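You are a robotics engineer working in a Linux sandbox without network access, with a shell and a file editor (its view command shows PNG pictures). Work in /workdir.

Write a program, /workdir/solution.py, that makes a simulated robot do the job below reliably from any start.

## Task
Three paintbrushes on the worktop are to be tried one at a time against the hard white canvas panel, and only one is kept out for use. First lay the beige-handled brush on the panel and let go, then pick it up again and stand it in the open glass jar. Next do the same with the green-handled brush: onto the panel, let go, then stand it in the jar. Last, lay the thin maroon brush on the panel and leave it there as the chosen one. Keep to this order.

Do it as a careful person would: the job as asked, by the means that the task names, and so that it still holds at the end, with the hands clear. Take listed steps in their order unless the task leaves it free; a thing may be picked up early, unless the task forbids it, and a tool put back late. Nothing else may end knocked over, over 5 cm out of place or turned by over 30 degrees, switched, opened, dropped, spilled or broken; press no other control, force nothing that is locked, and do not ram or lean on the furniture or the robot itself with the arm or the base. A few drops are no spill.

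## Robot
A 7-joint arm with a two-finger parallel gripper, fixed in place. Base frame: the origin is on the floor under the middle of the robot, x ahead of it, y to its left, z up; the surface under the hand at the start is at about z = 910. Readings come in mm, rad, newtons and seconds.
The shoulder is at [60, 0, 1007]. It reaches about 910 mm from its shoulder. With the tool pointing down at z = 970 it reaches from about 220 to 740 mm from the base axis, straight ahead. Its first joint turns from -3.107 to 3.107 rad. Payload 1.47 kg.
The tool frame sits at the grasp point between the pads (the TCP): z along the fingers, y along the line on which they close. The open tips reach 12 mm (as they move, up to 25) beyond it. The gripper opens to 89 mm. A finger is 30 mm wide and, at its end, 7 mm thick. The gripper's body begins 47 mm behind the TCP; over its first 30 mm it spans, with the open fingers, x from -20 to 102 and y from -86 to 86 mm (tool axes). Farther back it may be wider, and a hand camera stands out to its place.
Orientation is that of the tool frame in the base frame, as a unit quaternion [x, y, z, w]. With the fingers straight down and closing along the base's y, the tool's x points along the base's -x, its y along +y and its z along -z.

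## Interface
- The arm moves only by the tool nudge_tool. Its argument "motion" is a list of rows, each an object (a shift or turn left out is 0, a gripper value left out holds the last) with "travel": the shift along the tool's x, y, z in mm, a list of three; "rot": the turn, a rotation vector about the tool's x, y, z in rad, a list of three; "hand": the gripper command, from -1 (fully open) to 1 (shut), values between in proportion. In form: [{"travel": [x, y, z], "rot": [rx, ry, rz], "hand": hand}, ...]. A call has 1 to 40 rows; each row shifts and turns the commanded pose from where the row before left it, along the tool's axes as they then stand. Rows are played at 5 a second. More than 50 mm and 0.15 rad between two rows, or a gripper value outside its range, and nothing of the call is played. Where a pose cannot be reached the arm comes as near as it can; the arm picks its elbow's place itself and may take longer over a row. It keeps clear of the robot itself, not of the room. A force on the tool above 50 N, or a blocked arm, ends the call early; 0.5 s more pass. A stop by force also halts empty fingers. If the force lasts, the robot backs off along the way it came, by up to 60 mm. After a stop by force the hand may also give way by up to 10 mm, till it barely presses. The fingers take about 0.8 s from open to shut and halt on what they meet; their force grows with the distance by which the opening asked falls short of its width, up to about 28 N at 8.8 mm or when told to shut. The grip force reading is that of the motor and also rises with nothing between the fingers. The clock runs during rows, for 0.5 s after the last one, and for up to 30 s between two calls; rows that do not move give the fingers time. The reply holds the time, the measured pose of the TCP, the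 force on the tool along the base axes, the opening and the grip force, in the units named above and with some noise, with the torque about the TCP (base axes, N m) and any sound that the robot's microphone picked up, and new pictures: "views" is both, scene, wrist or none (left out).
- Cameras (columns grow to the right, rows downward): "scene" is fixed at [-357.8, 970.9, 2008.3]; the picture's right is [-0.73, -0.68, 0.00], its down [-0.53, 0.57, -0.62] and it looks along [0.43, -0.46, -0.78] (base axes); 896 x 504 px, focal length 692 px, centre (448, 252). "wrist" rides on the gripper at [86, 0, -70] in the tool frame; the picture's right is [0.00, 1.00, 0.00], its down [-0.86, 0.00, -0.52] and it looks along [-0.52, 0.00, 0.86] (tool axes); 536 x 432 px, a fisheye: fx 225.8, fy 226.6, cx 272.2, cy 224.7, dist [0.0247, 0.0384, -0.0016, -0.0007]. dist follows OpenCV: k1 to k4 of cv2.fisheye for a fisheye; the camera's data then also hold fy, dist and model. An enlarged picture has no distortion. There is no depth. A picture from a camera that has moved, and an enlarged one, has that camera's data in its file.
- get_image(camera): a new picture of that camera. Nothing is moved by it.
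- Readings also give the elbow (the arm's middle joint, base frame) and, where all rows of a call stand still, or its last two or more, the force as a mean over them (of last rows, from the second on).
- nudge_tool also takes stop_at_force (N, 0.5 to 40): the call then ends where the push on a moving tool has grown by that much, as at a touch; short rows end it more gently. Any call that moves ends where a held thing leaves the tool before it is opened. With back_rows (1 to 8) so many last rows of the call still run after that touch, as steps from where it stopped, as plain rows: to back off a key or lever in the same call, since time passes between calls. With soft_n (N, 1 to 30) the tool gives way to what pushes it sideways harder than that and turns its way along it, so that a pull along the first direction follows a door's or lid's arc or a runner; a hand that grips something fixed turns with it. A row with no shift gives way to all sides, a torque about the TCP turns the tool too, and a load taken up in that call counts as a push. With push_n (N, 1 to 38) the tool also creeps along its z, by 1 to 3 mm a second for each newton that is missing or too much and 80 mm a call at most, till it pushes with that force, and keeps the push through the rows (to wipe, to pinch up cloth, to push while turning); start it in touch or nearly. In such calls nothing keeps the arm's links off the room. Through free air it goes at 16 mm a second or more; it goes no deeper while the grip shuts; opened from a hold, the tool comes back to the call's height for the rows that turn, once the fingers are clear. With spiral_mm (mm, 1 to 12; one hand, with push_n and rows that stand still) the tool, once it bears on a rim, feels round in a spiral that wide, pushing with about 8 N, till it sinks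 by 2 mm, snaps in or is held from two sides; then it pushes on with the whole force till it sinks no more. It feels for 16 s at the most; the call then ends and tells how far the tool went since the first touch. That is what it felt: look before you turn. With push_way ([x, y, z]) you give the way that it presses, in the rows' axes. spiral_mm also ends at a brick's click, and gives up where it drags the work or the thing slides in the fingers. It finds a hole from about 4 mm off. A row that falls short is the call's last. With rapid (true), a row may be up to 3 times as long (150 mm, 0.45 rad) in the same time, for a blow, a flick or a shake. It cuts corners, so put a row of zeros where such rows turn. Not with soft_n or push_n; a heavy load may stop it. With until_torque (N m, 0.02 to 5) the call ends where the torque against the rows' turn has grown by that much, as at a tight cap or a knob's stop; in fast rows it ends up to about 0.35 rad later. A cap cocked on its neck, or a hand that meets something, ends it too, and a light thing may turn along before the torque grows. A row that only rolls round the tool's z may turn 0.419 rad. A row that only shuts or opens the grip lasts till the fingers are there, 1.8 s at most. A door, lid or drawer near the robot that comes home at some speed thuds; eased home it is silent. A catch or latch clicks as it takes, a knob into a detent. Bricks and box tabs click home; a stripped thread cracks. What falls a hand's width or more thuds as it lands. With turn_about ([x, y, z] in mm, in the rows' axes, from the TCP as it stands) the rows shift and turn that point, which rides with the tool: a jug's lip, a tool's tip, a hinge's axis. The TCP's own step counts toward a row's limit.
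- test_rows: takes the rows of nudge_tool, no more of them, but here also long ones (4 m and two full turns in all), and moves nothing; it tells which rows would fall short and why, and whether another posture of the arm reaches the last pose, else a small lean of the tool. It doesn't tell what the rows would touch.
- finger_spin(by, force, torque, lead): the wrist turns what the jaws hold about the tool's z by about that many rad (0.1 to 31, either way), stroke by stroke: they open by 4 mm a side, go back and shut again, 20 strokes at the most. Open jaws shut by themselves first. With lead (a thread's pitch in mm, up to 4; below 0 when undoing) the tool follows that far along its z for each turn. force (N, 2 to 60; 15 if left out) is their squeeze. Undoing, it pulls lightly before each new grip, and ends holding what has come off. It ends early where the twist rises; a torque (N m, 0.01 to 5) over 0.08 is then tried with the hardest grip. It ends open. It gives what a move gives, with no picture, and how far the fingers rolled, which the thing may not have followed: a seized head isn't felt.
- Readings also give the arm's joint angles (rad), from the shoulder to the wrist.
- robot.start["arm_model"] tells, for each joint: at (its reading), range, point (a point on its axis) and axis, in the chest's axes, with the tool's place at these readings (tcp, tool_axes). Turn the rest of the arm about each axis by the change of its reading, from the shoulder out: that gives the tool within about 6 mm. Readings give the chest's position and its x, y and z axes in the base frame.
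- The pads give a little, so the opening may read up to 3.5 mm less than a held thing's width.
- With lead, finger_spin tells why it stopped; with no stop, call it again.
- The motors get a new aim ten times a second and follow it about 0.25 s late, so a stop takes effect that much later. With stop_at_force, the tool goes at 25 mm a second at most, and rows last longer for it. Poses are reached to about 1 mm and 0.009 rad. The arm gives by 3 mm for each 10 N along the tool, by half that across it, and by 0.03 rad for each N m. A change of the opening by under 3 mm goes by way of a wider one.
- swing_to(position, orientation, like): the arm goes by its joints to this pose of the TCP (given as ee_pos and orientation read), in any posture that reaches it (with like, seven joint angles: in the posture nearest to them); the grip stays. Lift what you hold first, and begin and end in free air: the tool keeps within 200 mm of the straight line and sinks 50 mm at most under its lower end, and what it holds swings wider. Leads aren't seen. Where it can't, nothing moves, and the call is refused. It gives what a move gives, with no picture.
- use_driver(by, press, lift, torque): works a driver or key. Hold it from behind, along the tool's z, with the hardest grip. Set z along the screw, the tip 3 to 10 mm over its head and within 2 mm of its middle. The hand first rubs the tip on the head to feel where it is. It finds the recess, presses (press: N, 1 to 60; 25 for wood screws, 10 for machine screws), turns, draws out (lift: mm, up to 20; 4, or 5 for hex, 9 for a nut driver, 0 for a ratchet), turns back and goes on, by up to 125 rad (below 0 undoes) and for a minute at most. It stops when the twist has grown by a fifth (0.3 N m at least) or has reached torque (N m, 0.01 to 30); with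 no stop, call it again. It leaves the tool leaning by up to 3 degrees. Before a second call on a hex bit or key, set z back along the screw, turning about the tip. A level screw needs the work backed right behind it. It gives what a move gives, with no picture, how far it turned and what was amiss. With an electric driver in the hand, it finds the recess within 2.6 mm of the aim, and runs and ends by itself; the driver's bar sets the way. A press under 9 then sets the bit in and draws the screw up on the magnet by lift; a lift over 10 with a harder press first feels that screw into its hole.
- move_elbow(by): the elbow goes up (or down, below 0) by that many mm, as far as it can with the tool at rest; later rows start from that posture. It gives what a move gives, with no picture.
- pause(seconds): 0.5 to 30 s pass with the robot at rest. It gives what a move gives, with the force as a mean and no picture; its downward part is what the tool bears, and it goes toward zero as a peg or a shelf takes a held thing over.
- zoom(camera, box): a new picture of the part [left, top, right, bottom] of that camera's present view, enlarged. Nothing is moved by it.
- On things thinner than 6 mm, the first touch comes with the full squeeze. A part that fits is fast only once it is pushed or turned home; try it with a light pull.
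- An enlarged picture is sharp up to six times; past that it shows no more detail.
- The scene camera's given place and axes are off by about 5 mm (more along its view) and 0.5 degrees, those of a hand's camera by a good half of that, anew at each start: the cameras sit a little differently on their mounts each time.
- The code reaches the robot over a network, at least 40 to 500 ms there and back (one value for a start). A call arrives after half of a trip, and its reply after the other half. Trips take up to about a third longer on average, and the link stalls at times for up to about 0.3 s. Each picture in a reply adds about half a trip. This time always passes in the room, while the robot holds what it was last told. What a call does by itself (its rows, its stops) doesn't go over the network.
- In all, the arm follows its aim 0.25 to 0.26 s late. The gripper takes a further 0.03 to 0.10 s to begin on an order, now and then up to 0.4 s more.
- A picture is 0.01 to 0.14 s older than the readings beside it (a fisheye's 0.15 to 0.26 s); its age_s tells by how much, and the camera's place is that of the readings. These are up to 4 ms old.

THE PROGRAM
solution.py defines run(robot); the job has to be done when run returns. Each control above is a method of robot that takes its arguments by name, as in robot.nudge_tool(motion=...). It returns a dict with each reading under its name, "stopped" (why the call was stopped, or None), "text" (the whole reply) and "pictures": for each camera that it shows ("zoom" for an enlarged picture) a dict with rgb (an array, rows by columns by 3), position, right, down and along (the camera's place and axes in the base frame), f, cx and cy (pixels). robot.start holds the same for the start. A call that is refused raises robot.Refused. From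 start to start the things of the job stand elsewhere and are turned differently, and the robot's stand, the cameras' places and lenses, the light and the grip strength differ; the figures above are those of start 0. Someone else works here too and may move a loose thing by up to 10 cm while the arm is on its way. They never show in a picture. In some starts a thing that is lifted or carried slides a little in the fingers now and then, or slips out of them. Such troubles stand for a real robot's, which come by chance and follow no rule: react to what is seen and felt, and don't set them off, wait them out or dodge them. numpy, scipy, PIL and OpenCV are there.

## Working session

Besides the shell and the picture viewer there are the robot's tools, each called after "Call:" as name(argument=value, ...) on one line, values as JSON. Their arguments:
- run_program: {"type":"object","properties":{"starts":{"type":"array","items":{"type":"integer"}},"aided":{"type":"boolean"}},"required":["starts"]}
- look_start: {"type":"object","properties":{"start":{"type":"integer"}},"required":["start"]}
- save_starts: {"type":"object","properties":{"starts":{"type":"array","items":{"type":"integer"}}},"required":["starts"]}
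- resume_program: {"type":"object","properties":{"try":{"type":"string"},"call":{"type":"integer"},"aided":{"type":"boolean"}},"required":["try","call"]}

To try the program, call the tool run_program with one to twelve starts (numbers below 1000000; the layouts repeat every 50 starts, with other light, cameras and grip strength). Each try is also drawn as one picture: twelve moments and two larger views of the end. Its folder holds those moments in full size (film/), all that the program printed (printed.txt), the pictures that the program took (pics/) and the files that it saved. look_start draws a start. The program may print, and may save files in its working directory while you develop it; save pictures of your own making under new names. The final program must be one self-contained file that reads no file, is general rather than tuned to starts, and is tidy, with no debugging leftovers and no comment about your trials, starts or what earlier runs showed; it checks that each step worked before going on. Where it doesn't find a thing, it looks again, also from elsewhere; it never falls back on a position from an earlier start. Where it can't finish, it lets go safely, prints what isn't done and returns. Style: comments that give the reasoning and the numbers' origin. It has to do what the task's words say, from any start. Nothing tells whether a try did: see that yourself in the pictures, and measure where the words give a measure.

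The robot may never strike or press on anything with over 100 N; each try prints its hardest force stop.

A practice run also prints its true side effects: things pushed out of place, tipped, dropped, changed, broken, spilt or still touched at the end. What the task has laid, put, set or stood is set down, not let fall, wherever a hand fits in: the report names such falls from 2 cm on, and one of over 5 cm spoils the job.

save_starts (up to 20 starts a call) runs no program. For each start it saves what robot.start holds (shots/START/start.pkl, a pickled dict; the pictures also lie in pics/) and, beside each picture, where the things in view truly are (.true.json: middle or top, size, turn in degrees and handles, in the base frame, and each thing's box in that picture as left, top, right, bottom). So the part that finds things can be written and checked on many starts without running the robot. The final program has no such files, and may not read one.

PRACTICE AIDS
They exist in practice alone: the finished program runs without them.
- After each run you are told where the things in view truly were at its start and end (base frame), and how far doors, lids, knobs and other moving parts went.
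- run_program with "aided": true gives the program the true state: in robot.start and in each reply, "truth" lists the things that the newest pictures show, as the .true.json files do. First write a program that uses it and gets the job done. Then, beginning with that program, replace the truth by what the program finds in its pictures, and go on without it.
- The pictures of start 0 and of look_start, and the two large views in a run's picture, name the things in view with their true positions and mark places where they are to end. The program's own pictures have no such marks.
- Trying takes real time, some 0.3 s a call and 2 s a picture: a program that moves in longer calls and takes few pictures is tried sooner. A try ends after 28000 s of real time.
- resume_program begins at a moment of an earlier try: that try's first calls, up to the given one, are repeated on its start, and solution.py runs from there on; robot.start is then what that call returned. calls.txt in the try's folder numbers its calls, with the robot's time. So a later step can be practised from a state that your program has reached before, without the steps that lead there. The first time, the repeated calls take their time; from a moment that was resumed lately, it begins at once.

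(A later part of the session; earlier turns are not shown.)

```bash
cd /workdir/dev && cat parts/1_base.py
```

```text
"""Try three paintbrushes on a canvas panel: stand two in a jar, leave the third.

The hand first surveys the worktop and calibrates both cameras on its paint
splashes. Every later step is planned against a model of what was seen, looked
at again just before contact, ended by touch, and checked in new pictures.

Lengths are in mm and angles in rad, in the base frame unless noted otherwise.
"""

import contextlib
import copy
import itertools
from collections import namedtuple

import cv2
import numpy as np
from scipy.optimize import least_squares
from scipy.spatial.transform import Rotation

# ----------------------------------------------------------------------------
# Dimensions. The worktop's height and the gripper's figures are from the task's
# description; the sizes of things and furniture are measured in pictures.
# ----------------------------------------------------------------------------

TOP = 910.0                  # height of the worktop
WALL = 620.0                 # from the worktop's front edge to the wall
SHELF = 375.0                # from that edge to the front of the shelf above
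SHELF_Z = 1380.0             # height of the shelf's underside
PANEL = (178.0, 127.0, 4.0)  # length, width, thickness
JAR_RADIUS = 36.0            # of its body, outside
JAR_MOUTH = 24.5             # radius of its neck, inside
JAR_RIM, JAR_FLOOR = TOP + 103.0, TOP + 4.0
FULL_OPENING = 89.0
UP = np.array([0.0, 0.0, 1.0])


class Setback(Exception):
    """A step did not work out; the job looks around and tries it again."""


class Lost(Setback):
    """A thing is nowhere to be seen, from any side."""


# ----------------------------------------------------------------------------
# Geometry. All of it works on single vectors and on stacks of them alike.
# ----------------------------------------------------------------------------

def norm(v):
    return np.linalg.norm(v, axis=-1)


def unit(v):
    return v / np.maximum(norm(v), 1e-9)[..., None]


def heading(angle):
    """Level unit vector at this angle from the base's x."""
    return np.stack([np.cos(angle), np.sin(angle), np.zeros_like(angle)], -1)


def bearing(v):
    return np.arctan2(v[..., 1], v[..., 0])


def at_height(p, z):
    return np.asarray(p, float) * [1, 1, 0] + np.multiply.outer(z, UP)


def apply(R, v):
    return np.einsum("...ij,...j->...i", R, v)


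def turn_between(R0, R1):
    """Rotation vector, in base axes, that takes R0 to R1."""
    return Rotation.from_matrix(R1 @ np.swapaxes(R0, -1, -2)).as_rotvec()


def ramp(x, low, high):
    return np.clip((x - low) / (high - low), 0, 1)


def combinations(*options):
    """Every combination of the options, as one array for each of them."""
    return [column.ravel() for column in np.meshgrid(*options, indexing="ij")]


# ----------------------------------------------------------------------------
# The arm
# ----------------------------------------------------------------------------

def tip_reach(opening):
    """How far the fingertips stand beyond the TCP.

    The fingers swing on 55 mm links; this gives the stated 12 mm when open and
    25 mm when nearly shut.
    """
    return np.sqrt(55.0 ** 2 - (opening / 2 - 9.0) ** 2) - 30.0


def hand_balls(opening):
    """The hand as balls (x, y, z, radius) in the tool frame, the pads first."""
    half, tip = opening / 2, tip_reach(opening)
    pads = [(x, side * (half + 5.5), tip - back, 5.5)
            for side in (1, -1) for x in (-9, 0, 9) for back in (6, 15, 24)]
    links = [(x, side * y, z, r) for side in (1, -1) for x, y, z, r in (
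        (-6, half + 11, tip - 38, 11), (6, half + 11, tip - 38, 11),
        (0, half + 19, tip - 58, 18), (0, 0.65 * half + 41, 0.6 * tip - 76, 18),
        (0, 29, -68, 24), (0, 20, -97, 35), (0, 15, -126, 39), (0, 44, -160, 14))]
    body = [(0, 0, -68, 24), (0, 0, -160, 44), (-45, 0, -95, 29)]
    camera = [(91, 0, -78, 20), (68, 0, -92, 12), (48, 0, -108, 12)]
    return np.array(pads + links + body + camera, float)


PAD_BALLS = 18                         # how many of the balls are the pads
PAD = np.array([0.0, 0.0, 18.0])       # where the pads hold what they took off a surface
CAMERA = np.array([86.0, 0.0, -70.0])  # the hand's camera, in the tool frame


def place_balls(balls, p, R):
    """Balls given in the tool frame, for tool poses p, R."""
    centres = p[..., None, :] + balls[..., :3] @ np.swapaxes(R, -1, -2)
    radii = np.broadcast_to(balls[..., 3:], centres.shape[:-1] + (1,))
    return np.concatenate([centres, radii], -1)


class Arm:
    """Kinematics from robot.start["arm_model"], for stacks of postures."""

    def __init__(self, start):
        model, chest = start["arm_model"], np.array(start["chest position"])
        self.rest = np.array(model["at"])
        self.low, self.high = np.array(model["range"]).T
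        self.axes = unit(np.array(model["axis"], float))
        self.points = np.array(model["point"]) + chest
        self.tcp = np.array(model["tcp"]) + chest
        self.tool = np.array(model["tool_axes"]).T
        self.shoulder = self.points[1]

    def forward(self, q):
        """TCP, tool axes, and each joint's point and axis."""
        R = np.broadcast_to(np.eye(3), (len(q), 3, 3))
        shift, points, axes = np.zeros((len(q), 3)), [], []
        for point, axis, angle in zip(self.points, self.axes, (q - self.rest).T):
            points.append(R @ point + shift)
            axes.append(R @ axis)
            K, angle = np.cross(np.eye(3), axis), angle[:, None, None]
            R = R @ (np.eye(3) + np.sin(angle) * K + (1 - np.cos(angle)) * (K @ K))
            shift = points[-1] - R @ point
        return R @ self.tcp + shift, R @ self.tool, np.stack(points, 1), np.stack(axes, 1)

    def solve(self, p, R, q, rounds):
        """Postures for the poses by least joint motion, as nudge_tool finds them.

        With R = None the tool may turn as it likes.
        """
        lever = 300.0    # weighs mm against rad: about the length of a link
        for _ in range(rounds):
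            tcp, tool, points, axes = self.forward(q)
            error = np.hstack([(p - tcp) / lever, turn_between(tool, tool if R is None else R)])
            J = np.concatenate([np.cross(axes, tcp[:, None] - points) / lever, axes], -1)
            if R is None:
                J[..., 3:] *= 0.1
            gram = np.swapaxes(J, 1, 2) @ J + 1e-3 * np.eye(6)
            step = (J @ np.linalg.solve(gram, error[..., None]))[..., 0]
            q = q + step / np.maximum(1, np.abs(step).max(1, keepdims=True) / 0.5)
        return q, norm(error) < 0.005

    def postures(self, p, R):
        """Several postures for each pose: the index of the pose, and the joints."""
        index, swivel, wrist = combinations(range(len(p)), (-0.8, 0.0, 0.8), (0.9, -0.7))
        q = np.tile([0, 0.2, 0, 1.5, 0, 0, 0.0], (len(index), 1))
        q[:, 0] = bearing(p[index] - 200 * R[index, :, 2] - self.shoulder) + swivel
        q[:, 2], q[:, 5] = -swivel, wrist
        # Start the last joint at the roll that suits the pose best.
        spin = np.swapaxes(self.forward(q)[1], 1, 2) @ R[index]
        q[:, 6] = np.arctan2(spin[:, 1, 0] - spin[:, 0, 1], spin[:, 0, 0] + spin[:, 1, 1])
        q, found = self.solve(p[index], R[index], q, 22)
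        middle = (self.low + self.high) / 2
        q = (q - middle + np.pi) % (2 * np.pi) + middle - np.pi
        found &= self.slack(q) > 0
        return index[found], q[found]

    def slack(self, q):
        """How far the joints are from their stops, and the elbow from stretched or folded."""
        # The links have a crank, so the arm is stretched at an elbow angle of 0.42.
        stops = np.minimum(q - self.low, self.high - q).min(-1) - 0.12
        return np.minimum(stops, np.minimum(q[..., 3] - 0.55, 2.75 - q[..., 3]))

    def balls(self, q):
        """The links as balls, sized from pictures of the arm."""
        _, _, P, A = self.forward(q)
        wrist, forearm = P[:, 4], A[:, 4]
        crown, flange = P[:, 6] - 95 * A[:, 6], P[:, 6] - 30 * A[:, 6]
        links = [(P[:, 1], P[:, 2] - 50 * A[:, 3], 70),
                 (P[:, 3] - 70 * A[:, 3], P[:, 3] + 20 * A[:, 3], 60),
                 (wrist - 280 * forearm, wrist - 140 * forearm, 52),
                 (wrist - 110 * forearm - 35 * A[:, 5], wrist - 60 * A[:, 5], 46),
                 (wrist, crown, 49), (wrist, flange, 46), (crown, flange, 46)]
        return np.stack([np.column_stack([a + t * (b - a), np.full(len(q), radius)])
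                         for a, b, radius in links for t in (0, 0.5, 1)], 1)


# ----------------------------------------------------------------------------
# Pictures
# ----------------------------------------------------------------------------

def interpolate(image, pixels):
    """An image's values at these pixels; 0 outside it."""
    flat = pixels.astype(np.float32).reshape(-1, 2)
    # remap wants a map of under 32767 columns, so the list is folded into rows.
    folded = np.resize(flat, (len(flat) // 1024 + 1, 1024, 2))
    values = cv2.remap(np.asarray(image, np.float32), folded, None, cv2.INTER_LINEAR)
    values = values.reshape((-1,) + image.shape[2:])[:len(flat)]
    return values.reshape(pixels.shape[:-1] + image.shape[2:])


class Lens:
    """Where a camera is and how it maps points to pixels."""

    def __init__(self, data, correction):
        self.data = data
        self.fisheye = data.get("model") == "fisheye"
        self.focal = np.array([data["f"], data.get("fy", data["f"])])
        self.centre = np.array([data["cx"], data["cy"]])
        self.size = np.array(data["rgb"].shape[1::-1])
        self.correct(correction)

    def correct(self, correction):
        """Shift and turn the stated pose, along the camera's own axes."""
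        stated = np.column_stack([self.data[k] for k in ("right", "down", "along")])
        self.position = self.data["position"] + stated @ correction[:3]
        self.axes = stated @ Rotation.from_rotvec(correction[3:]).as_matrix()

    def bend(self, angle):
        """A fisheye's picture radius, in focal lengths, for an angle off its axis."""
        return angle * np.polyval([*self.data["dist"][::-1], 1], angle ** 2)

    def project(self, points):
        local = (points - self.position) @ self.axes
        flat, depth = local[..., :2], local[..., 2]
        if self.fisheye:
            angle = np.arctan2(norm(flat), depth)
            flat, valid = unit(flat) * self.bend(angle)[..., None], angle < 1.1
        else:
            flat, valid = flat / np.maximum(depth, 1)[..., None], depth > 1
        return np.where(valid[..., None], self.centre + self.focal * flat, -1e4)

    def rays(self, pixels):
        flat = (pixels - self.centre) / self.focal
        if self.fisheye:
            table = np.linspace(0, 1.5, 300)
            angle = np.interp(norm(flat), self.bend(table), table)
            flat = unit(flat) * np.tan(angle)[..., None]
        return unit(flat @ self.axes[:, :2].T + self.axes[:, 2])

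    def on_level(self, pixels, z):
        rays = self.rays(pixels)
        return self.position + rays * ((z - self.position[2]) / rays[..., 2:])


class View(Lens):
    """A picture, with the parts masked that the robot itself covers."""

    def __init__(self, camera, data, correction, robot_balls):
        super().__init__(data, correction)
        self.camera = camera
        self.matches = {}
        pixels = np.stack(np.meshgrid(*[np.arange(0.5, n, 2) for n in self.size]), -1)
        rays, centres = self.rays(pixels), robot_balls[:, :3] - self.position
        # A ball hides the rays within its cone; 2 mm are added for the model's error.
        cone = np.sqrt(np.maximum(norm(centres) ** 2 - (robot_balls[:, 3] + 2) ** 2, 1))
        free = (rays @ centres.T < cone).all(-1)
        if self.fisheye:
            free &= rays @ self.axes[:, 2] > np.cos(1.08)    # its picture ends in a circle
        self.free = cv2.resize(free.astype(np.float32), tuple(self.size))
        # Colours are kept as log ratios to the worktop's white, the commonest bright
        # colour. That takes out each camera's exposure and cast.
        rgb = data["rgb"].astype(np.float32) + 8
        room = rgb[::2, ::2][free] if free.any() else rgb[0]
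        grey = room.min(1)
        low, high = np.percentile(grey, (65, 92))
        self.shade = np.log(rgb / np.median(room[(grey >= low) & (grey <= high)], 0))

    def match(self, colour):
        """How well each pixel fits the colour, from 0 to 1."""
        if colour not in self.matches:
            red, green, blue = np.moveaxis(self.shade, 2, 0)
            chroma = (red - (green + blue) / 2) + 0.866j * (green - blue)
            chroma = chroma * np.exp(-1j * np.radians(colour.hue))
            light = self.shade.mean(2)
            fit = (ramp(chroma.real, 0.3 * colour.strength, colour.strength)
                   * ramp(colour.spread * chroma.real + 0.08 - np.abs(chroma.imag), 0, 0.08)
                   * ramp(light - colour.darkest, 0, 0.2) * ramp(colour.lightest - light, 0, 0.3))
            self.matches[colour] = fit.astype(np.float32)
        return self.matches[colour]

    def sample(self, image, points):
        return interpolate(image, self.project(points))

    def sees(self, points):
        return self.sample(self.free, points) > 0.99


class Grid:
    """A level raster of points about a centre, for pictures seen from straight above."""

    def __init__(self, centre, along, half_sizes, step):
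        self.step, self.along, self.across = step, along, np.cross(UP, along)
        a, b = np.meshgrid(*[np.arange(-h, h + step, step) for h in half_sizes])
        self.flat = (at_height(centre, 0.0) + a[..., None] * along
                     + b[..., None] * self.across)

    def points(self, z):
        return self.flat + z * UP

    def point(self, column, row, z):
        steps = np.multiply.outer(column, self.along) + np.multiply.outer(row, self.across)
        return self.flat[0, 0] + self.step * steps + z * UP

    def sample(self, image, points):
        axes = np.column_stack([self.along, self.across]) / self.step
        return interpolate(image, (points - self.flat[0, 0]) @ axes)


def find_front_edge(views):
    """The worktop's front edge: its inward normal and its distance from the base.

    It is the longest straight line with the dark floor on the robot's side and
    the white top beyond.
    """
    angles, distances = np.radians(np.arange(-180, 180)), np.arange(150, 560, 4.0)
    inward, along = heading(angles), heading(angles + np.pi / 2)
    points = (inward[:, None, None] * distances[:, None, None] + TOP * UP
              + along[:, None, None] * np.arange(-500, 501, 20.0)[:, None])
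    rise = 0
    for view in views:
        white = view.sample(np.minimum(np.exp(view.shade.min(2)), 1), points)
        seen = view.sees(points)
        rise = rise + ((white[:, 4:] - white[:, :-4]) * (seen[:, 4:] & seen[:, :-4])).sum(2)
    a, d = np.unravel_index(np.argmax(rise), rise.shape)
    return inward[a], distances[d + 2]


def match_splashes(views, grid):
    """Pixels that show the same spot of the worktop, for each pair of views."""
    half, reach = 16, 24     # in grid steps; the reach covers the scene camera's error
    points = grid.points(TOP)
    maps = [cv2.GaussianBlur(v.sample(v.shade, points), (0, 0), 1) for v in views]
    box = np.ones((2 * half + 5,) * 2, np.uint8)
    whole = [cv2.erode(np.uint8(v.sees(points)), box, borderValue=0) for v in views]
    pairs = []
    for i, j in itertools.combinations(range(len(views)), 2):
        room = np.pad((whole[i] & whole[j])[half + reach:-half - reach,
                                            half + reach:-half - reach], half + reach)
        corners = cv2.goodFeaturesToTrack(maps[i].mean(2), 80, 0.02, half, mask=room,
                                          blockSize=half)
        found = []
        for x, y in [] if corners is None else corners[:, 0].astype(int):
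            patch = maps[i][y - half:y + half + 1, x - half:x + half + 1]
            area = maps[j][y - half - reach:y + half + reach + 1,
                           x - half - reach:x + half + reach + 1]
            fit = cv2.matchTemplate(area, patch, cv2.TM_CCOEFF_NORMED)
            _, best, _, (u, v) = cv2.minMaxLoc(fit[1:-1, 1:-1])
            if best > 0.92:
                # A parabola through the peak and its neighbours refines the match.
                du, dv = [(c - a) / (2 * (2 * b - a - c) + 1e-9)
                          for a, b, c in (fit[v + 1, u:u + 3], fit[v:v + 3, u + 1])]
                found.append((x, y, x + u + 1 + du - reach, y + v + 1 + dv - reach))
        if found:
            x0, y0, x1, y1 = np.array(found).T
            pairs.append((views[i], views[i].project(grid.point(x0, y0, TOP)),
                          views[j], views[j].project(grid.point(x1, y1, TOP))))
    return pairs


def calibrate(views, grid):
    """Corrections to both cameras' poses that make all views agree on the worktop."""
    # The stated errors: 5 mm and 0.5 degrees (more along the view), the hand's half that.
    spread = np.array([3, 3, 3, .005, .005, .005, 5, 5, 10, .009, .009, .009])
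    pairs = match_splashes(views, grid)

    def corrections(x):
        return {"wrist": (x * spread)[:6], "scene": (x * spread)[6:]}

    def misfit(x):
        for view in views:
            view.correct(corrections(x)[view.camera])
        gaps = [(a.on_level(pa, TOP) - b.on_level(pb, TOP))[:, :2].ravel()
                for a, pa, b, pb in pairs]
        return np.concatenate(gaps + [0.5 * x])

    # The wide first pass finds the basin; the second drops matches on raised things.
    x = np.zeros(12)
    for scale in (4.0, 0.6):
        x = least_squares(misfit, x, loss="cauchy", f_scale=scale).x
    misfit(x)
    return corrections(x)
```

```bash
cd /workdir/dev && cat parts/2_find.py
```

```text
# ----------------------------------------------------------------------------
# Finding things. Each finder scores a shape against all given views at once, so
# glare or a hidden part in one view does no harm.
# ----------------------------------------------------------------------------

# Hue in degrees, its tolerance as a slope, the chroma that counts in full, and
# the limits of lightness; all in the log ratios of View.shade.
Colour = namedtuple("Colour", "hue spread strength darkest lightest")
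BEIGE = Colour(42, 0.12, 0.42, -1.1, 0.3)
GREEN = Colour(143, 0.35, 0.30, -2.6, 0.0)
MAROON = Colour(0, 0.35, 0.10, -2.6, -0.25)
ORANGE = Colour(35, 0.15, 0.90, -1.9, 0.1)

# Outline: the radius at distances from the brush's middle, from tail to bristles.
# The coloured handle ends at the ferrule.
Brush = namedtuple("Brush", "name colour stations radii ferrule")
FLAT = (-120, -50, 0, 20, 53, 65, 93, 120), (3.0, 5.2, 6.5, 6.8, 5.2, 5.2, 9.5, 11.0), 53
THIN = (-100, -50, 0, 20, 54, 86, 100), (2.0, 3.1, 4.1, 4.3, 3.4, 2.6, 2.6), 54
BEIGE_BRUSH = Brush("beige brush", BEIGE, *FLAT)
GREEN_BRUSH = Brush("green brush", GREEN, *FLAT)
MAROON_BRUSH = Brush("maroon brush", MAROON, *THIN)
BRUSHES = BEIGE_BRUSH, GREEN_BRUSH, MAROON_BRUSH    # in the task's order

# A brush's middle and its axis toward the bristles, or the panel's middle and
# its long side.
Pose = namedtuple("Pose", "centre axis")

RANDOM = np.random.default_rng(0)
# Added to a score where the thing was last seen, as it is mostly still there. It
# is half of the least score that counts as a sighting, so it can't make one alone.
STAY = 0.08


def radius_at(brush, s):
    return np.interp(s, brush.stations, brush.radii)


def along(pose, s):
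    """Points at these distances along the axis."""
    return pose.centre[..., None, :] + np.asarray(s)[:, None] * pose.axis[..., None, :]


def shift_between(brush, a, b):
    """How far the ends of a brush are apart in two poses."""
    ends = [brush.stations[0], brush.stations[-1]]
    return norm(along(a, ends) - along(b, ends)).max(-1)


def stands(pose):
    return pose.axis[2] > 0.5


def station(grasp):
    """Where on a brush the pads are, for its pose in the tool frame."""
    return ((PAD - grasp.centre) * grasp.axis).sum(-1)


def climb(score, guesses, steps):
    """The best parameters near the guesses, by a random search that narrows."""
    for scale in (1.0, 1.0, 0.6, 0.35, 0.2, 0.1):
        best = guesses[np.argsort(-score(guesses))[:6]]
        noise = RANDOM.normal(size=(30,) + best.shape) * np.multiply(steps, scale)
        guesses = np.vstack([best, *(best + noise)])
    return guesses[np.argmax(score(guesses))]


def peaks(score, count, radius):
    """The highest (column, row, value) of a map, at least radius cells apart."""
    score, found = score.astype(np.float32), []
    for _ in range(count):
        _, value, _, place = cv2.minMaxLoc(score)
        found.append((*place, value))
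        cv2.circle(score, place, int(radius), -1.0, -1)
    return found


def blend(views, points, read):
    """Mean of read(view) over the views that see each point."""
    total, count = 0, 0
    for view in views:
        seen = view.sees(points)
        total, count = total + seen * read(view), count + seen
    # The added half view keeps what only one view shows from counting in full.
    return total / (count + 0.5)


def colour_at(views, colour, points):
    return blend(views, points, lambda view: view.sample(view.match(colour), points))


def brush_evidence(brush, views, pose, tcp=None, drift=None):
    """A score for placing a brush at the poses, and the share of its handle that fits.

    The handle has to have its colour, with none of it on either side. The head
    has to stand out from its sides, which tells it from the tail. The steps at
    the tail, the ferrule and the bristles' tip fix the place along the axis.
    For a held brush, drift tells how far to one side each camera shows it.
    """
    tail, tip = brush.stations[0], brush.stations[-1]
    inward = np.array([5, 1.5, -1.5, -5])
    parts = [np.linspace(tail + 4, brush.ferrule - 4, 24), tail + inward, brush.ferrule - inward,
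             np.linspace(brush.ferrule + 12, tip - 8, 6), tip - 1 - inward]
    s, cuts = np.concatenate(parts), np.cumsum([len(part) for part in parts])
    radius, axis = radius_at(brush, s)[:, None], along(pose, s)
    # Three points across the brush and one on each side of it. The ferrule's edge
    # is a ring, so there they are raised onto the surface that faces the camera.
    offsets = np.hstack([radius * [-0.6, 0, 0.6], (radius + 2.5) * [-1, 1]])
    at_ferrule = np.abs(s - brush.ferrule) < 6
    lifts = radius * [0.8, 1, 0.8, 0, 0] * at_ferrule[:, None]
    direction = pose.axis[..., None, :]
    score = shown = visible = 0
    for view in views:
        side = unit(np.cross(direction, axis - view.position))
        aside = offsets if drift is None else offsets + drift[view.camera][..., None, None]
        points = (axis[..., None, :] + aside[..., None] * side[..., None, :]
                  + lifts[..., None] * np.cross(direction, side)[..., None, :])
        pixels = view.project(points)
        colour = interpolate(view.match(brush.colour), pixels)
        shade = interpolate(view.shade, pixels)
        handle = colour[..., :3].mean(-1) - colour[..., 3:].max(-1)
        if tcp is not None:
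            # In the fingers' shadow the handle is nearly black; only the ferrule stays grey.
            grey = ramp(shade.mean(-1), -1.6, -1.2) * ramp(np.ptp(shade, axis=-1), 0.6, 0.35)
            # Both sides of the ferrule go by one rule, or the change of rule would be a step.
            shaded = norm(along(pose, np.where(at_ferrule, brush.ferrule, s)) - tcp) < 40
            handle = np.where(shaded, 1 - grey[..., :3].mean(-1), handle)
        contrast = norm(shade[..., :3, None, :] - shade[..., None, 3:, :]).min(-1).mean(-1)
        fit = np.where(np.arange(len(s)) < cuts[2], handle, ramp(contrast, 0.15, 0.6))
        fits, seen = np.split(fit, cuts[:-1], -1), np.split(view.sees(axis), cuts[:-1], -1)
        # Means rather than sums, or a pose would gain by sliding into view. Seen
        # end-on, any patch of the colour would fit, and the steps are blurred.
        broadside = norm(np.cross(pose.axis, unit(pose.centre - view.position)))
        for k, weight in ((0, 1.0), (3, 0.25)):
            mean = (fits[k] * seen[k]).sum(-1) / (seen[k].sum(-1) + 1)
            score = score + weight * mean * ramp(broadside, 0.1, 0.3)
        for k, weight in ((1, 0.35), (2, 0.35), (4, 0.2)):
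            step = fits[k] @ [0.5, 0.5, -0.5, -0.5] - 0.25
            score = score + weight * step * seen[k].all(-1) * ramp(broadside, 0.3, 0.6)
        shown, visible = shown + (fits[0] * seen[0]).sum(-1), visible + seen[0].sum(-1)
    return score, shown / (visible + 4)


def over_panel(panel, point):
    offset = point - panel.centre
    return ((np.abs(offset @ panel.axis) < PANEL[0] / 2)
            & (np.abs(offset @ np.cross(UP, panel.axis)) < PANEL[1] / 2))


def find_lying_brush(brush, views, grid, panel, last=None):
    """A brush that lies on the worktop or on the panel."""
    rest = TOP + radius_at(brush, 20)
    colour = colour_at(views, brush.colour, grid.points(rest + PANEL[2] / 2))
    # A bar as long as the handle, less its flanks, is tried in every direction.
    angles, bar = np.radians(np.arange(0, 180, 4)), Grid(0 * UP, grid.along, (80, 80), grid.step)
    scores = []
    for angle in angles:
        length, width = (np.abs(bar.flat @ heading(way)) for way in (angle, angle + np.pi / 2))
        core, flank = (length < 75) & (width < 4), (length < 75) & (width > 9) & (width < 15)
        scores.append(cv2.filter2D(colour, -1, core / core.sum() - flank / flank.sum()))
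    scores = np.array(scores)
    lines = [(*grid.point(column, row, 0.0)[:2], angles[scores[:, row, column].argmax()])
             for column, row, _ in peaks(scores.max(0), 4, 40 / grid.step)]

    def pose_of(x):
        raised = PANEL[2] * over_panel(panel, at_height(x, TOP))
        return Pose(at_height(x, rest + raised), heading(x[..., 2]))

    # With its ends hidden, a handle fits either way round; it is mostly as it was.
    def score(x):
        pose = pose_of(x)
        moved = 0 if last is None else np.minimum(shift_between(brush, last, pose) / 30, 1)
        return brush_evidence(brush, views, pose)[0] - 0.3 * moved

    # The first pass settles the line; the second, the place on it and the way round.
    for _ in range(2):
        guesses = [np.add(line, shift * heading(line[2]) + flip * UP)
                   for line in lines for shift in range(-90, 91, 3) for flip in (0, np.pi)]
        best = climb(score, np.array(guesses), (2, 2, 0.025))
        lines = [best]
    return pose_of(best), brush_evidence(brush, views, pose_of(best))[1]


def find_held_brush(brush, views, grasp, p, R):
    """How a brush sits in the fingers now, in the tool frame.

    Between the flat pads it can slide, shift and pivot in the tool's x-z plane,
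    and its round belly lets it skew a little out of that plane.
    """
    grip = grasp.centre + station(grasp) * grasp.axis
    normal = np.cross([0, 1, 0], grasp.axis)

    def in_hand(x):
        slide, shift, pivot, skew = np.moveaxis(x[..., :4, None], -2, 0)
        axis = unit(np.cos(pivot) * grasp.axis + np.sin(pivot) * normal + skew * [0, 1, 0])
        reach = slide - station(grasp)
        return Pose(grip + shift * normal + reach * axis, axis)

    def evidence(x):
        held = in_hand(x)
        pose = Pose(p + held.centre @ R.T, held.axis @ R.T)
        return brush_evidence(brush, views, pose, p, {"wrist": x[..., 4], "scene": x[..., 5]})

    # The hand's camera lies in that plane and hardly sees a pivot, and the scene
    # camera is up to 3 mm off this far above the worktop. So where the pictures
    # leave it open, a pull keeps the grasp as it was. It takes a knock to pivot a
    # brush, but then any angle is as likely, so that part of the pull is capped.
    def score(x):
        return (evidence(x)[0] - 0.05 * norm(x / (6, 2, np.inf, 0.04, 3, 3))
                - np.minimum(2.5 * np.abs(x[..., 2]), 0.4))

    # The grasp as it was is refined first, then weighed against slides and pivots.
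    best, three = np.zeros(6), np.array([-1, 0, 1])
    for changes in (combinations(4 * three, 0, 0, 0.015 * three, 1.2 * three, 3 * three),
                    combinations(range(-48, 49, 3), 0, np.arange(-36, 37) * 0.025, 0, 0, 0)):
        best = climb(score, best + np.column_stack(changes), (2, 1, 0.015, 0.006, 0.5, 1.5))
    return in_hand(best), evidence(best)[1]


def standing_pose(brush, jar, offsets):
    """A brush in the jar, from where its tail is on the floor and its handle in the mouth."""
    def within(offset, radius):
        return (offset * np.minimum(1, radius / (norm(offset) + 1e-9))[..., None]) @ np.eye(2, 3)

    tail = at_height(jar, JAR_FLOOR) + within(offsets[..., :2], JAR_RADIUS - 3)
    axis = unit(at_height(jar, JAR_RIM) + within(offsets[..., 2:], JAR_MOUTH - 2) - tail)
    return Pose(tail - brush.stations[0] * axis, axis)


def find_standing_brush(brush, views, jar):
    """A brush that leans in the jar, its tail against the wall and its handle on the rim."""
    def evidence(x):
        return brush_evidence(brush, views, standing_pose(brush, jar, x))

    a, b = combinations(*[np.radians(np.arange(0, 360, 10))] * 2)
    guesses = np.hstack([29 * heading(a)[:, :2], 18 * heading(b)[:, :2]])
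    best = climb(lambda x: evidence(x)[0], guesses, (4, 4, 2, 2))
    # Half of the handle is behind glass, which washes its colour out.
    return standing_pose(brush, jar, best), 3 * evidence(best)[1]


def edge_directions(views, grid, z, full, thin_lines=False):
    """Edges in the level z as complex numbers of twice their normal's angle.

    Doubling makes both sides of a line add up. A contrast of `full` for each
    grid step counts in full, so that bold splashes don't outweigh faint edges.
    """
    points = grid.points(z)

    def read(view):
        light = view.sample(view.shade.mean(2), points)
        if thin_lines:
            disc = cv2.getStructuringElement(cv2.MORPH_ELLIPSE, (5, 5))
            light = cv2.morphologyEx(light, cv2.MORPH_BLACKHAT, disc)
        light = cv2.GaussianBlur(light, (0, 0), 0.7)
        slope = (cv2.Sobel(light, -1, 1, 0) + 1j * cv2.Sobel(light, -1, 0, 1)) / 8
        return slope ** 2 / (np.abs(slope) ** 2 + full ** 2)

    return blend(views, points, read)


def correlate(image, template):
    """Agreement of a real or complex map with a template, at each place."""
    return sum(cv2.filter2D(np.float32(part(image)), -1, np.float32(part(template)),
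                            borderType=cv2.BORDER_CONSTANT)
               for part in (np.real, np.imag) if part(template).any())


def plane(half, step):
    """Places about a template's middle, as complex numbers."""
    ticks = np.arange(-(half // step), half // step + 1) * step
    return ticks + 1j * ticks[:, None]


def bell(distance, width):
    """A band along an outline, with a sum of 1."""
    band = np.exp(-0.5 * (distance / width) ** 2)
    return band / band.sum()


def ring_score(views, grid, rings, full, thin_lines):
    """How well each place fits as the middle of level rings, given as (height, radius)."""
    place = plane(40, grid.step)
    return np.mean([correlate(edge_directions(views, grid, TOP + height, full, thin_lines),
                              bell(np.abs(place) - radius, 1.4) * np.exp(2j * np.angle(place)))
                    for height, radius in rings], 0)


def find_jar(views, grid, last=None):
    """The glass shows as thin dark rings at its rim and at the bead below it."""
    score = ring_score(views, grid, ((102, 26), (88, 28)), 0.04, True)
    if last is not None:
        score += STAY * (norm(grid.points(TOP) - last) < 10)
    (column, row, value), = peaks(score, 1, 0)
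    return grid.point(column, row, TOP), value


def find_panel(views, grid, last=None):
    """The panel is as white as the worktop: it is four faint edges around a blank."""
    points = grid.points(TOP + PANEL[2] / 2)
    edges = edge_directions(views, grid, TOP + PANEL[2] / 2, 0.015)
    seen = blend(views, points, lambda view: 1.0)
    # The hand's shadow takes up to 0.6 off the white; anything darker isn't the canvas.
    dark = blend(views, points,
                 lambda view: ramp(view.sample(view.shade.min(2), points), -0.6, -0.9))
    blank = (seen > 0) * np.maximum(1 - 0.6 * np.abs(edges) - dark, 0)
    # The best place for each turn of the outline is a first guess.
    place = plane(115, grid.step)
    guesses = [(*last.centre[:2], bearing(last.axis))] if last else []
    for angle in np.radians(np.arange(0, 180, 3)):
        turned = place * np.exp(-1j * angle)
        a, b = np.abs(turned.real) - PANEL[0] / 2, np.abs(turned.imag) - PANEL[1] / 2
        outside = np.maximum(a, b)
        normal = np.sign(a - b) * np.exp(2j * angle)
        outline = (bell(outside, 1.5) - bell(outside + 6, 1.5)) * normal
        fit = correlate(edges, outline) * correlate(blank, (outside < -5) / np.sum(outside < -5))
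        guesses += [(*grid.point(column, row, 0.0)[:2], bearing(grid.along) + angle)
                    for column, row, _ in peaks(fit, 3, 20)]
    # Points on the four sides and inside, as complex numbers along and across the panel.
    normals, t = 1j ** np.arange(4)[:, None], np.linspace(-0.95, 0.95, 24)
    sides = normals * (np.array([PANEL[:2], PANEL[1::-1]] * 2) / 2 @ [np.ones(24), 1j * t])
    inside = (80 * t[::2] + 55j * t[::2, None]).ravel()

    def score(x):
        turn = np.exp(1j * x[:, 2, None, None])

        def at(image, local):
            spot = x[:, 0, None, None] + 1j * x[:, 1, None, None] + turn * local
            return grid.sample(image, np.stack([spot.real, spot.imag, 0 * spot.real], -1))

        def edge(local):
            expected = (turn * normals * np.exp(-1j * bearing(grid.along))) ** 2
            return at(edges.real, local) * expected.real + at(edges.imag, local) * expected.imag

        # No such edge may run just inside, which keeps the fit off the panel's shadow.
        fit = (edge(sides) - np.maximum(edge(sides - 4.5 * normals), 0)).mean(-1)
        # The roots make four faint sides worth more than two bold ones.
        fit = np.sqrt(np.maximum(fit, 0) / (at(seen, sides).mean(-1) + 0.2)).mean(-1) ** 2
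        stays = last and ((norm(x[:, :2] - last.centre[:2]) < 10)
                          & (np.abs(heading(x[:, 2]) @ last.axis) > 0.995))
        return fit * at(blank, inside).mean((1, 2)) + (STAY * stays if last else 0)

    best = climb(score, np.array(guesses), (1.5, 1.5, 0.015))
    return Pose(at_height(best, TOP + PANEL[2]), heading(best[2])), score(best[None])[0]


def column_score(views, grid, slices):
    """How well each place fits a stack of discs, given as (colour, height, radius)."""
    place, score = plane(40, grid.step), 1
    for colour, height, radius in slices:
        disc = np.abs(place) < radius
        level = colour_at(views, colour, grid.points(TOP + height))
        score = score * correlate(level, disc / disc.sum())
    return np.maximum(score, 0) ** (1 / len(slices))


def cylinder(centre, radius, bottom, top):
    """An upright obstacle, with its heights counted from the worktop."""
    return (*centre[:2], radius, TOP + bottom, TOP + top)


def find_bystanders(views, grid, jar):
    """Cylinders around the things that stand higher than a fingertip."""
    cylinders, taken = [], [jar]

    def claim(score, least):
        # Two things can't stand within 55 mm of each other.
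        for place in taken:
            score = score * (norm(grid.points(TOP) - place) > 55)
        (column, row, value), = peaks(score, 1, 0)
        if value > least:
            taken.append(grid.point(column, row, TOP))
        return taken[-1:] if value > least else []

    for mister in claim(column_score(views, grid, ((GREEN, 70, 25), (GREEN, 100, 25),
                                                   (GREEN, 130, 14), (ORANGE, 162, 14))), 0.2):
        # Its orange trigger and nozzle tell which way its flat body and head lie.
        ways = heading(np.radians(np.arange(0, 360, 5)))
        marks = [colour_at(views, ORANGE, mister + out * ways + height * UP)
                 for out, height in ((42, 162), (42, 175), (40, 186), (52, 214))]
        way = ways[np.argmax(cv2.blur(np.sum(marks, 0), (1, 3)))]
        cylinders += [cylinder(mister + out * way, 28, 0, 120) for out in (-14, 14)]
        cylinders += [cylinder(mister + out * way, 21, 120, 226) for out in (-24, -2, 20, 42)]
    for pump in claim(column_score(views, grid, ((GREEN, 90, 40), (GREEN, 115, 40))), 0.2):
        # Its white spout can't be told from the wall, so it gets room on all sides.
        cylinders += [cylinder(pump, 48, 0, 200), cylinder(pump, 78, 165, 200)]
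    for stamp in claim(column_score(views, grid, ((BEIGE, 15, 14), (BEIGE, 62, 12))), 0.2):
        cylinders += [cylinder(stamp, 35, 0, 25), cylinder(stamp, 20, 0, 80)]
    cups = ring_score(views, grid, ((52, 30), (1, 22)), 0.02, False)
    for cup in claim(cups, 0.15) + claim(cups, 0.15):
        cylinders.append(cylinder(cup, 32, 0, 53))
    return cylinders
```

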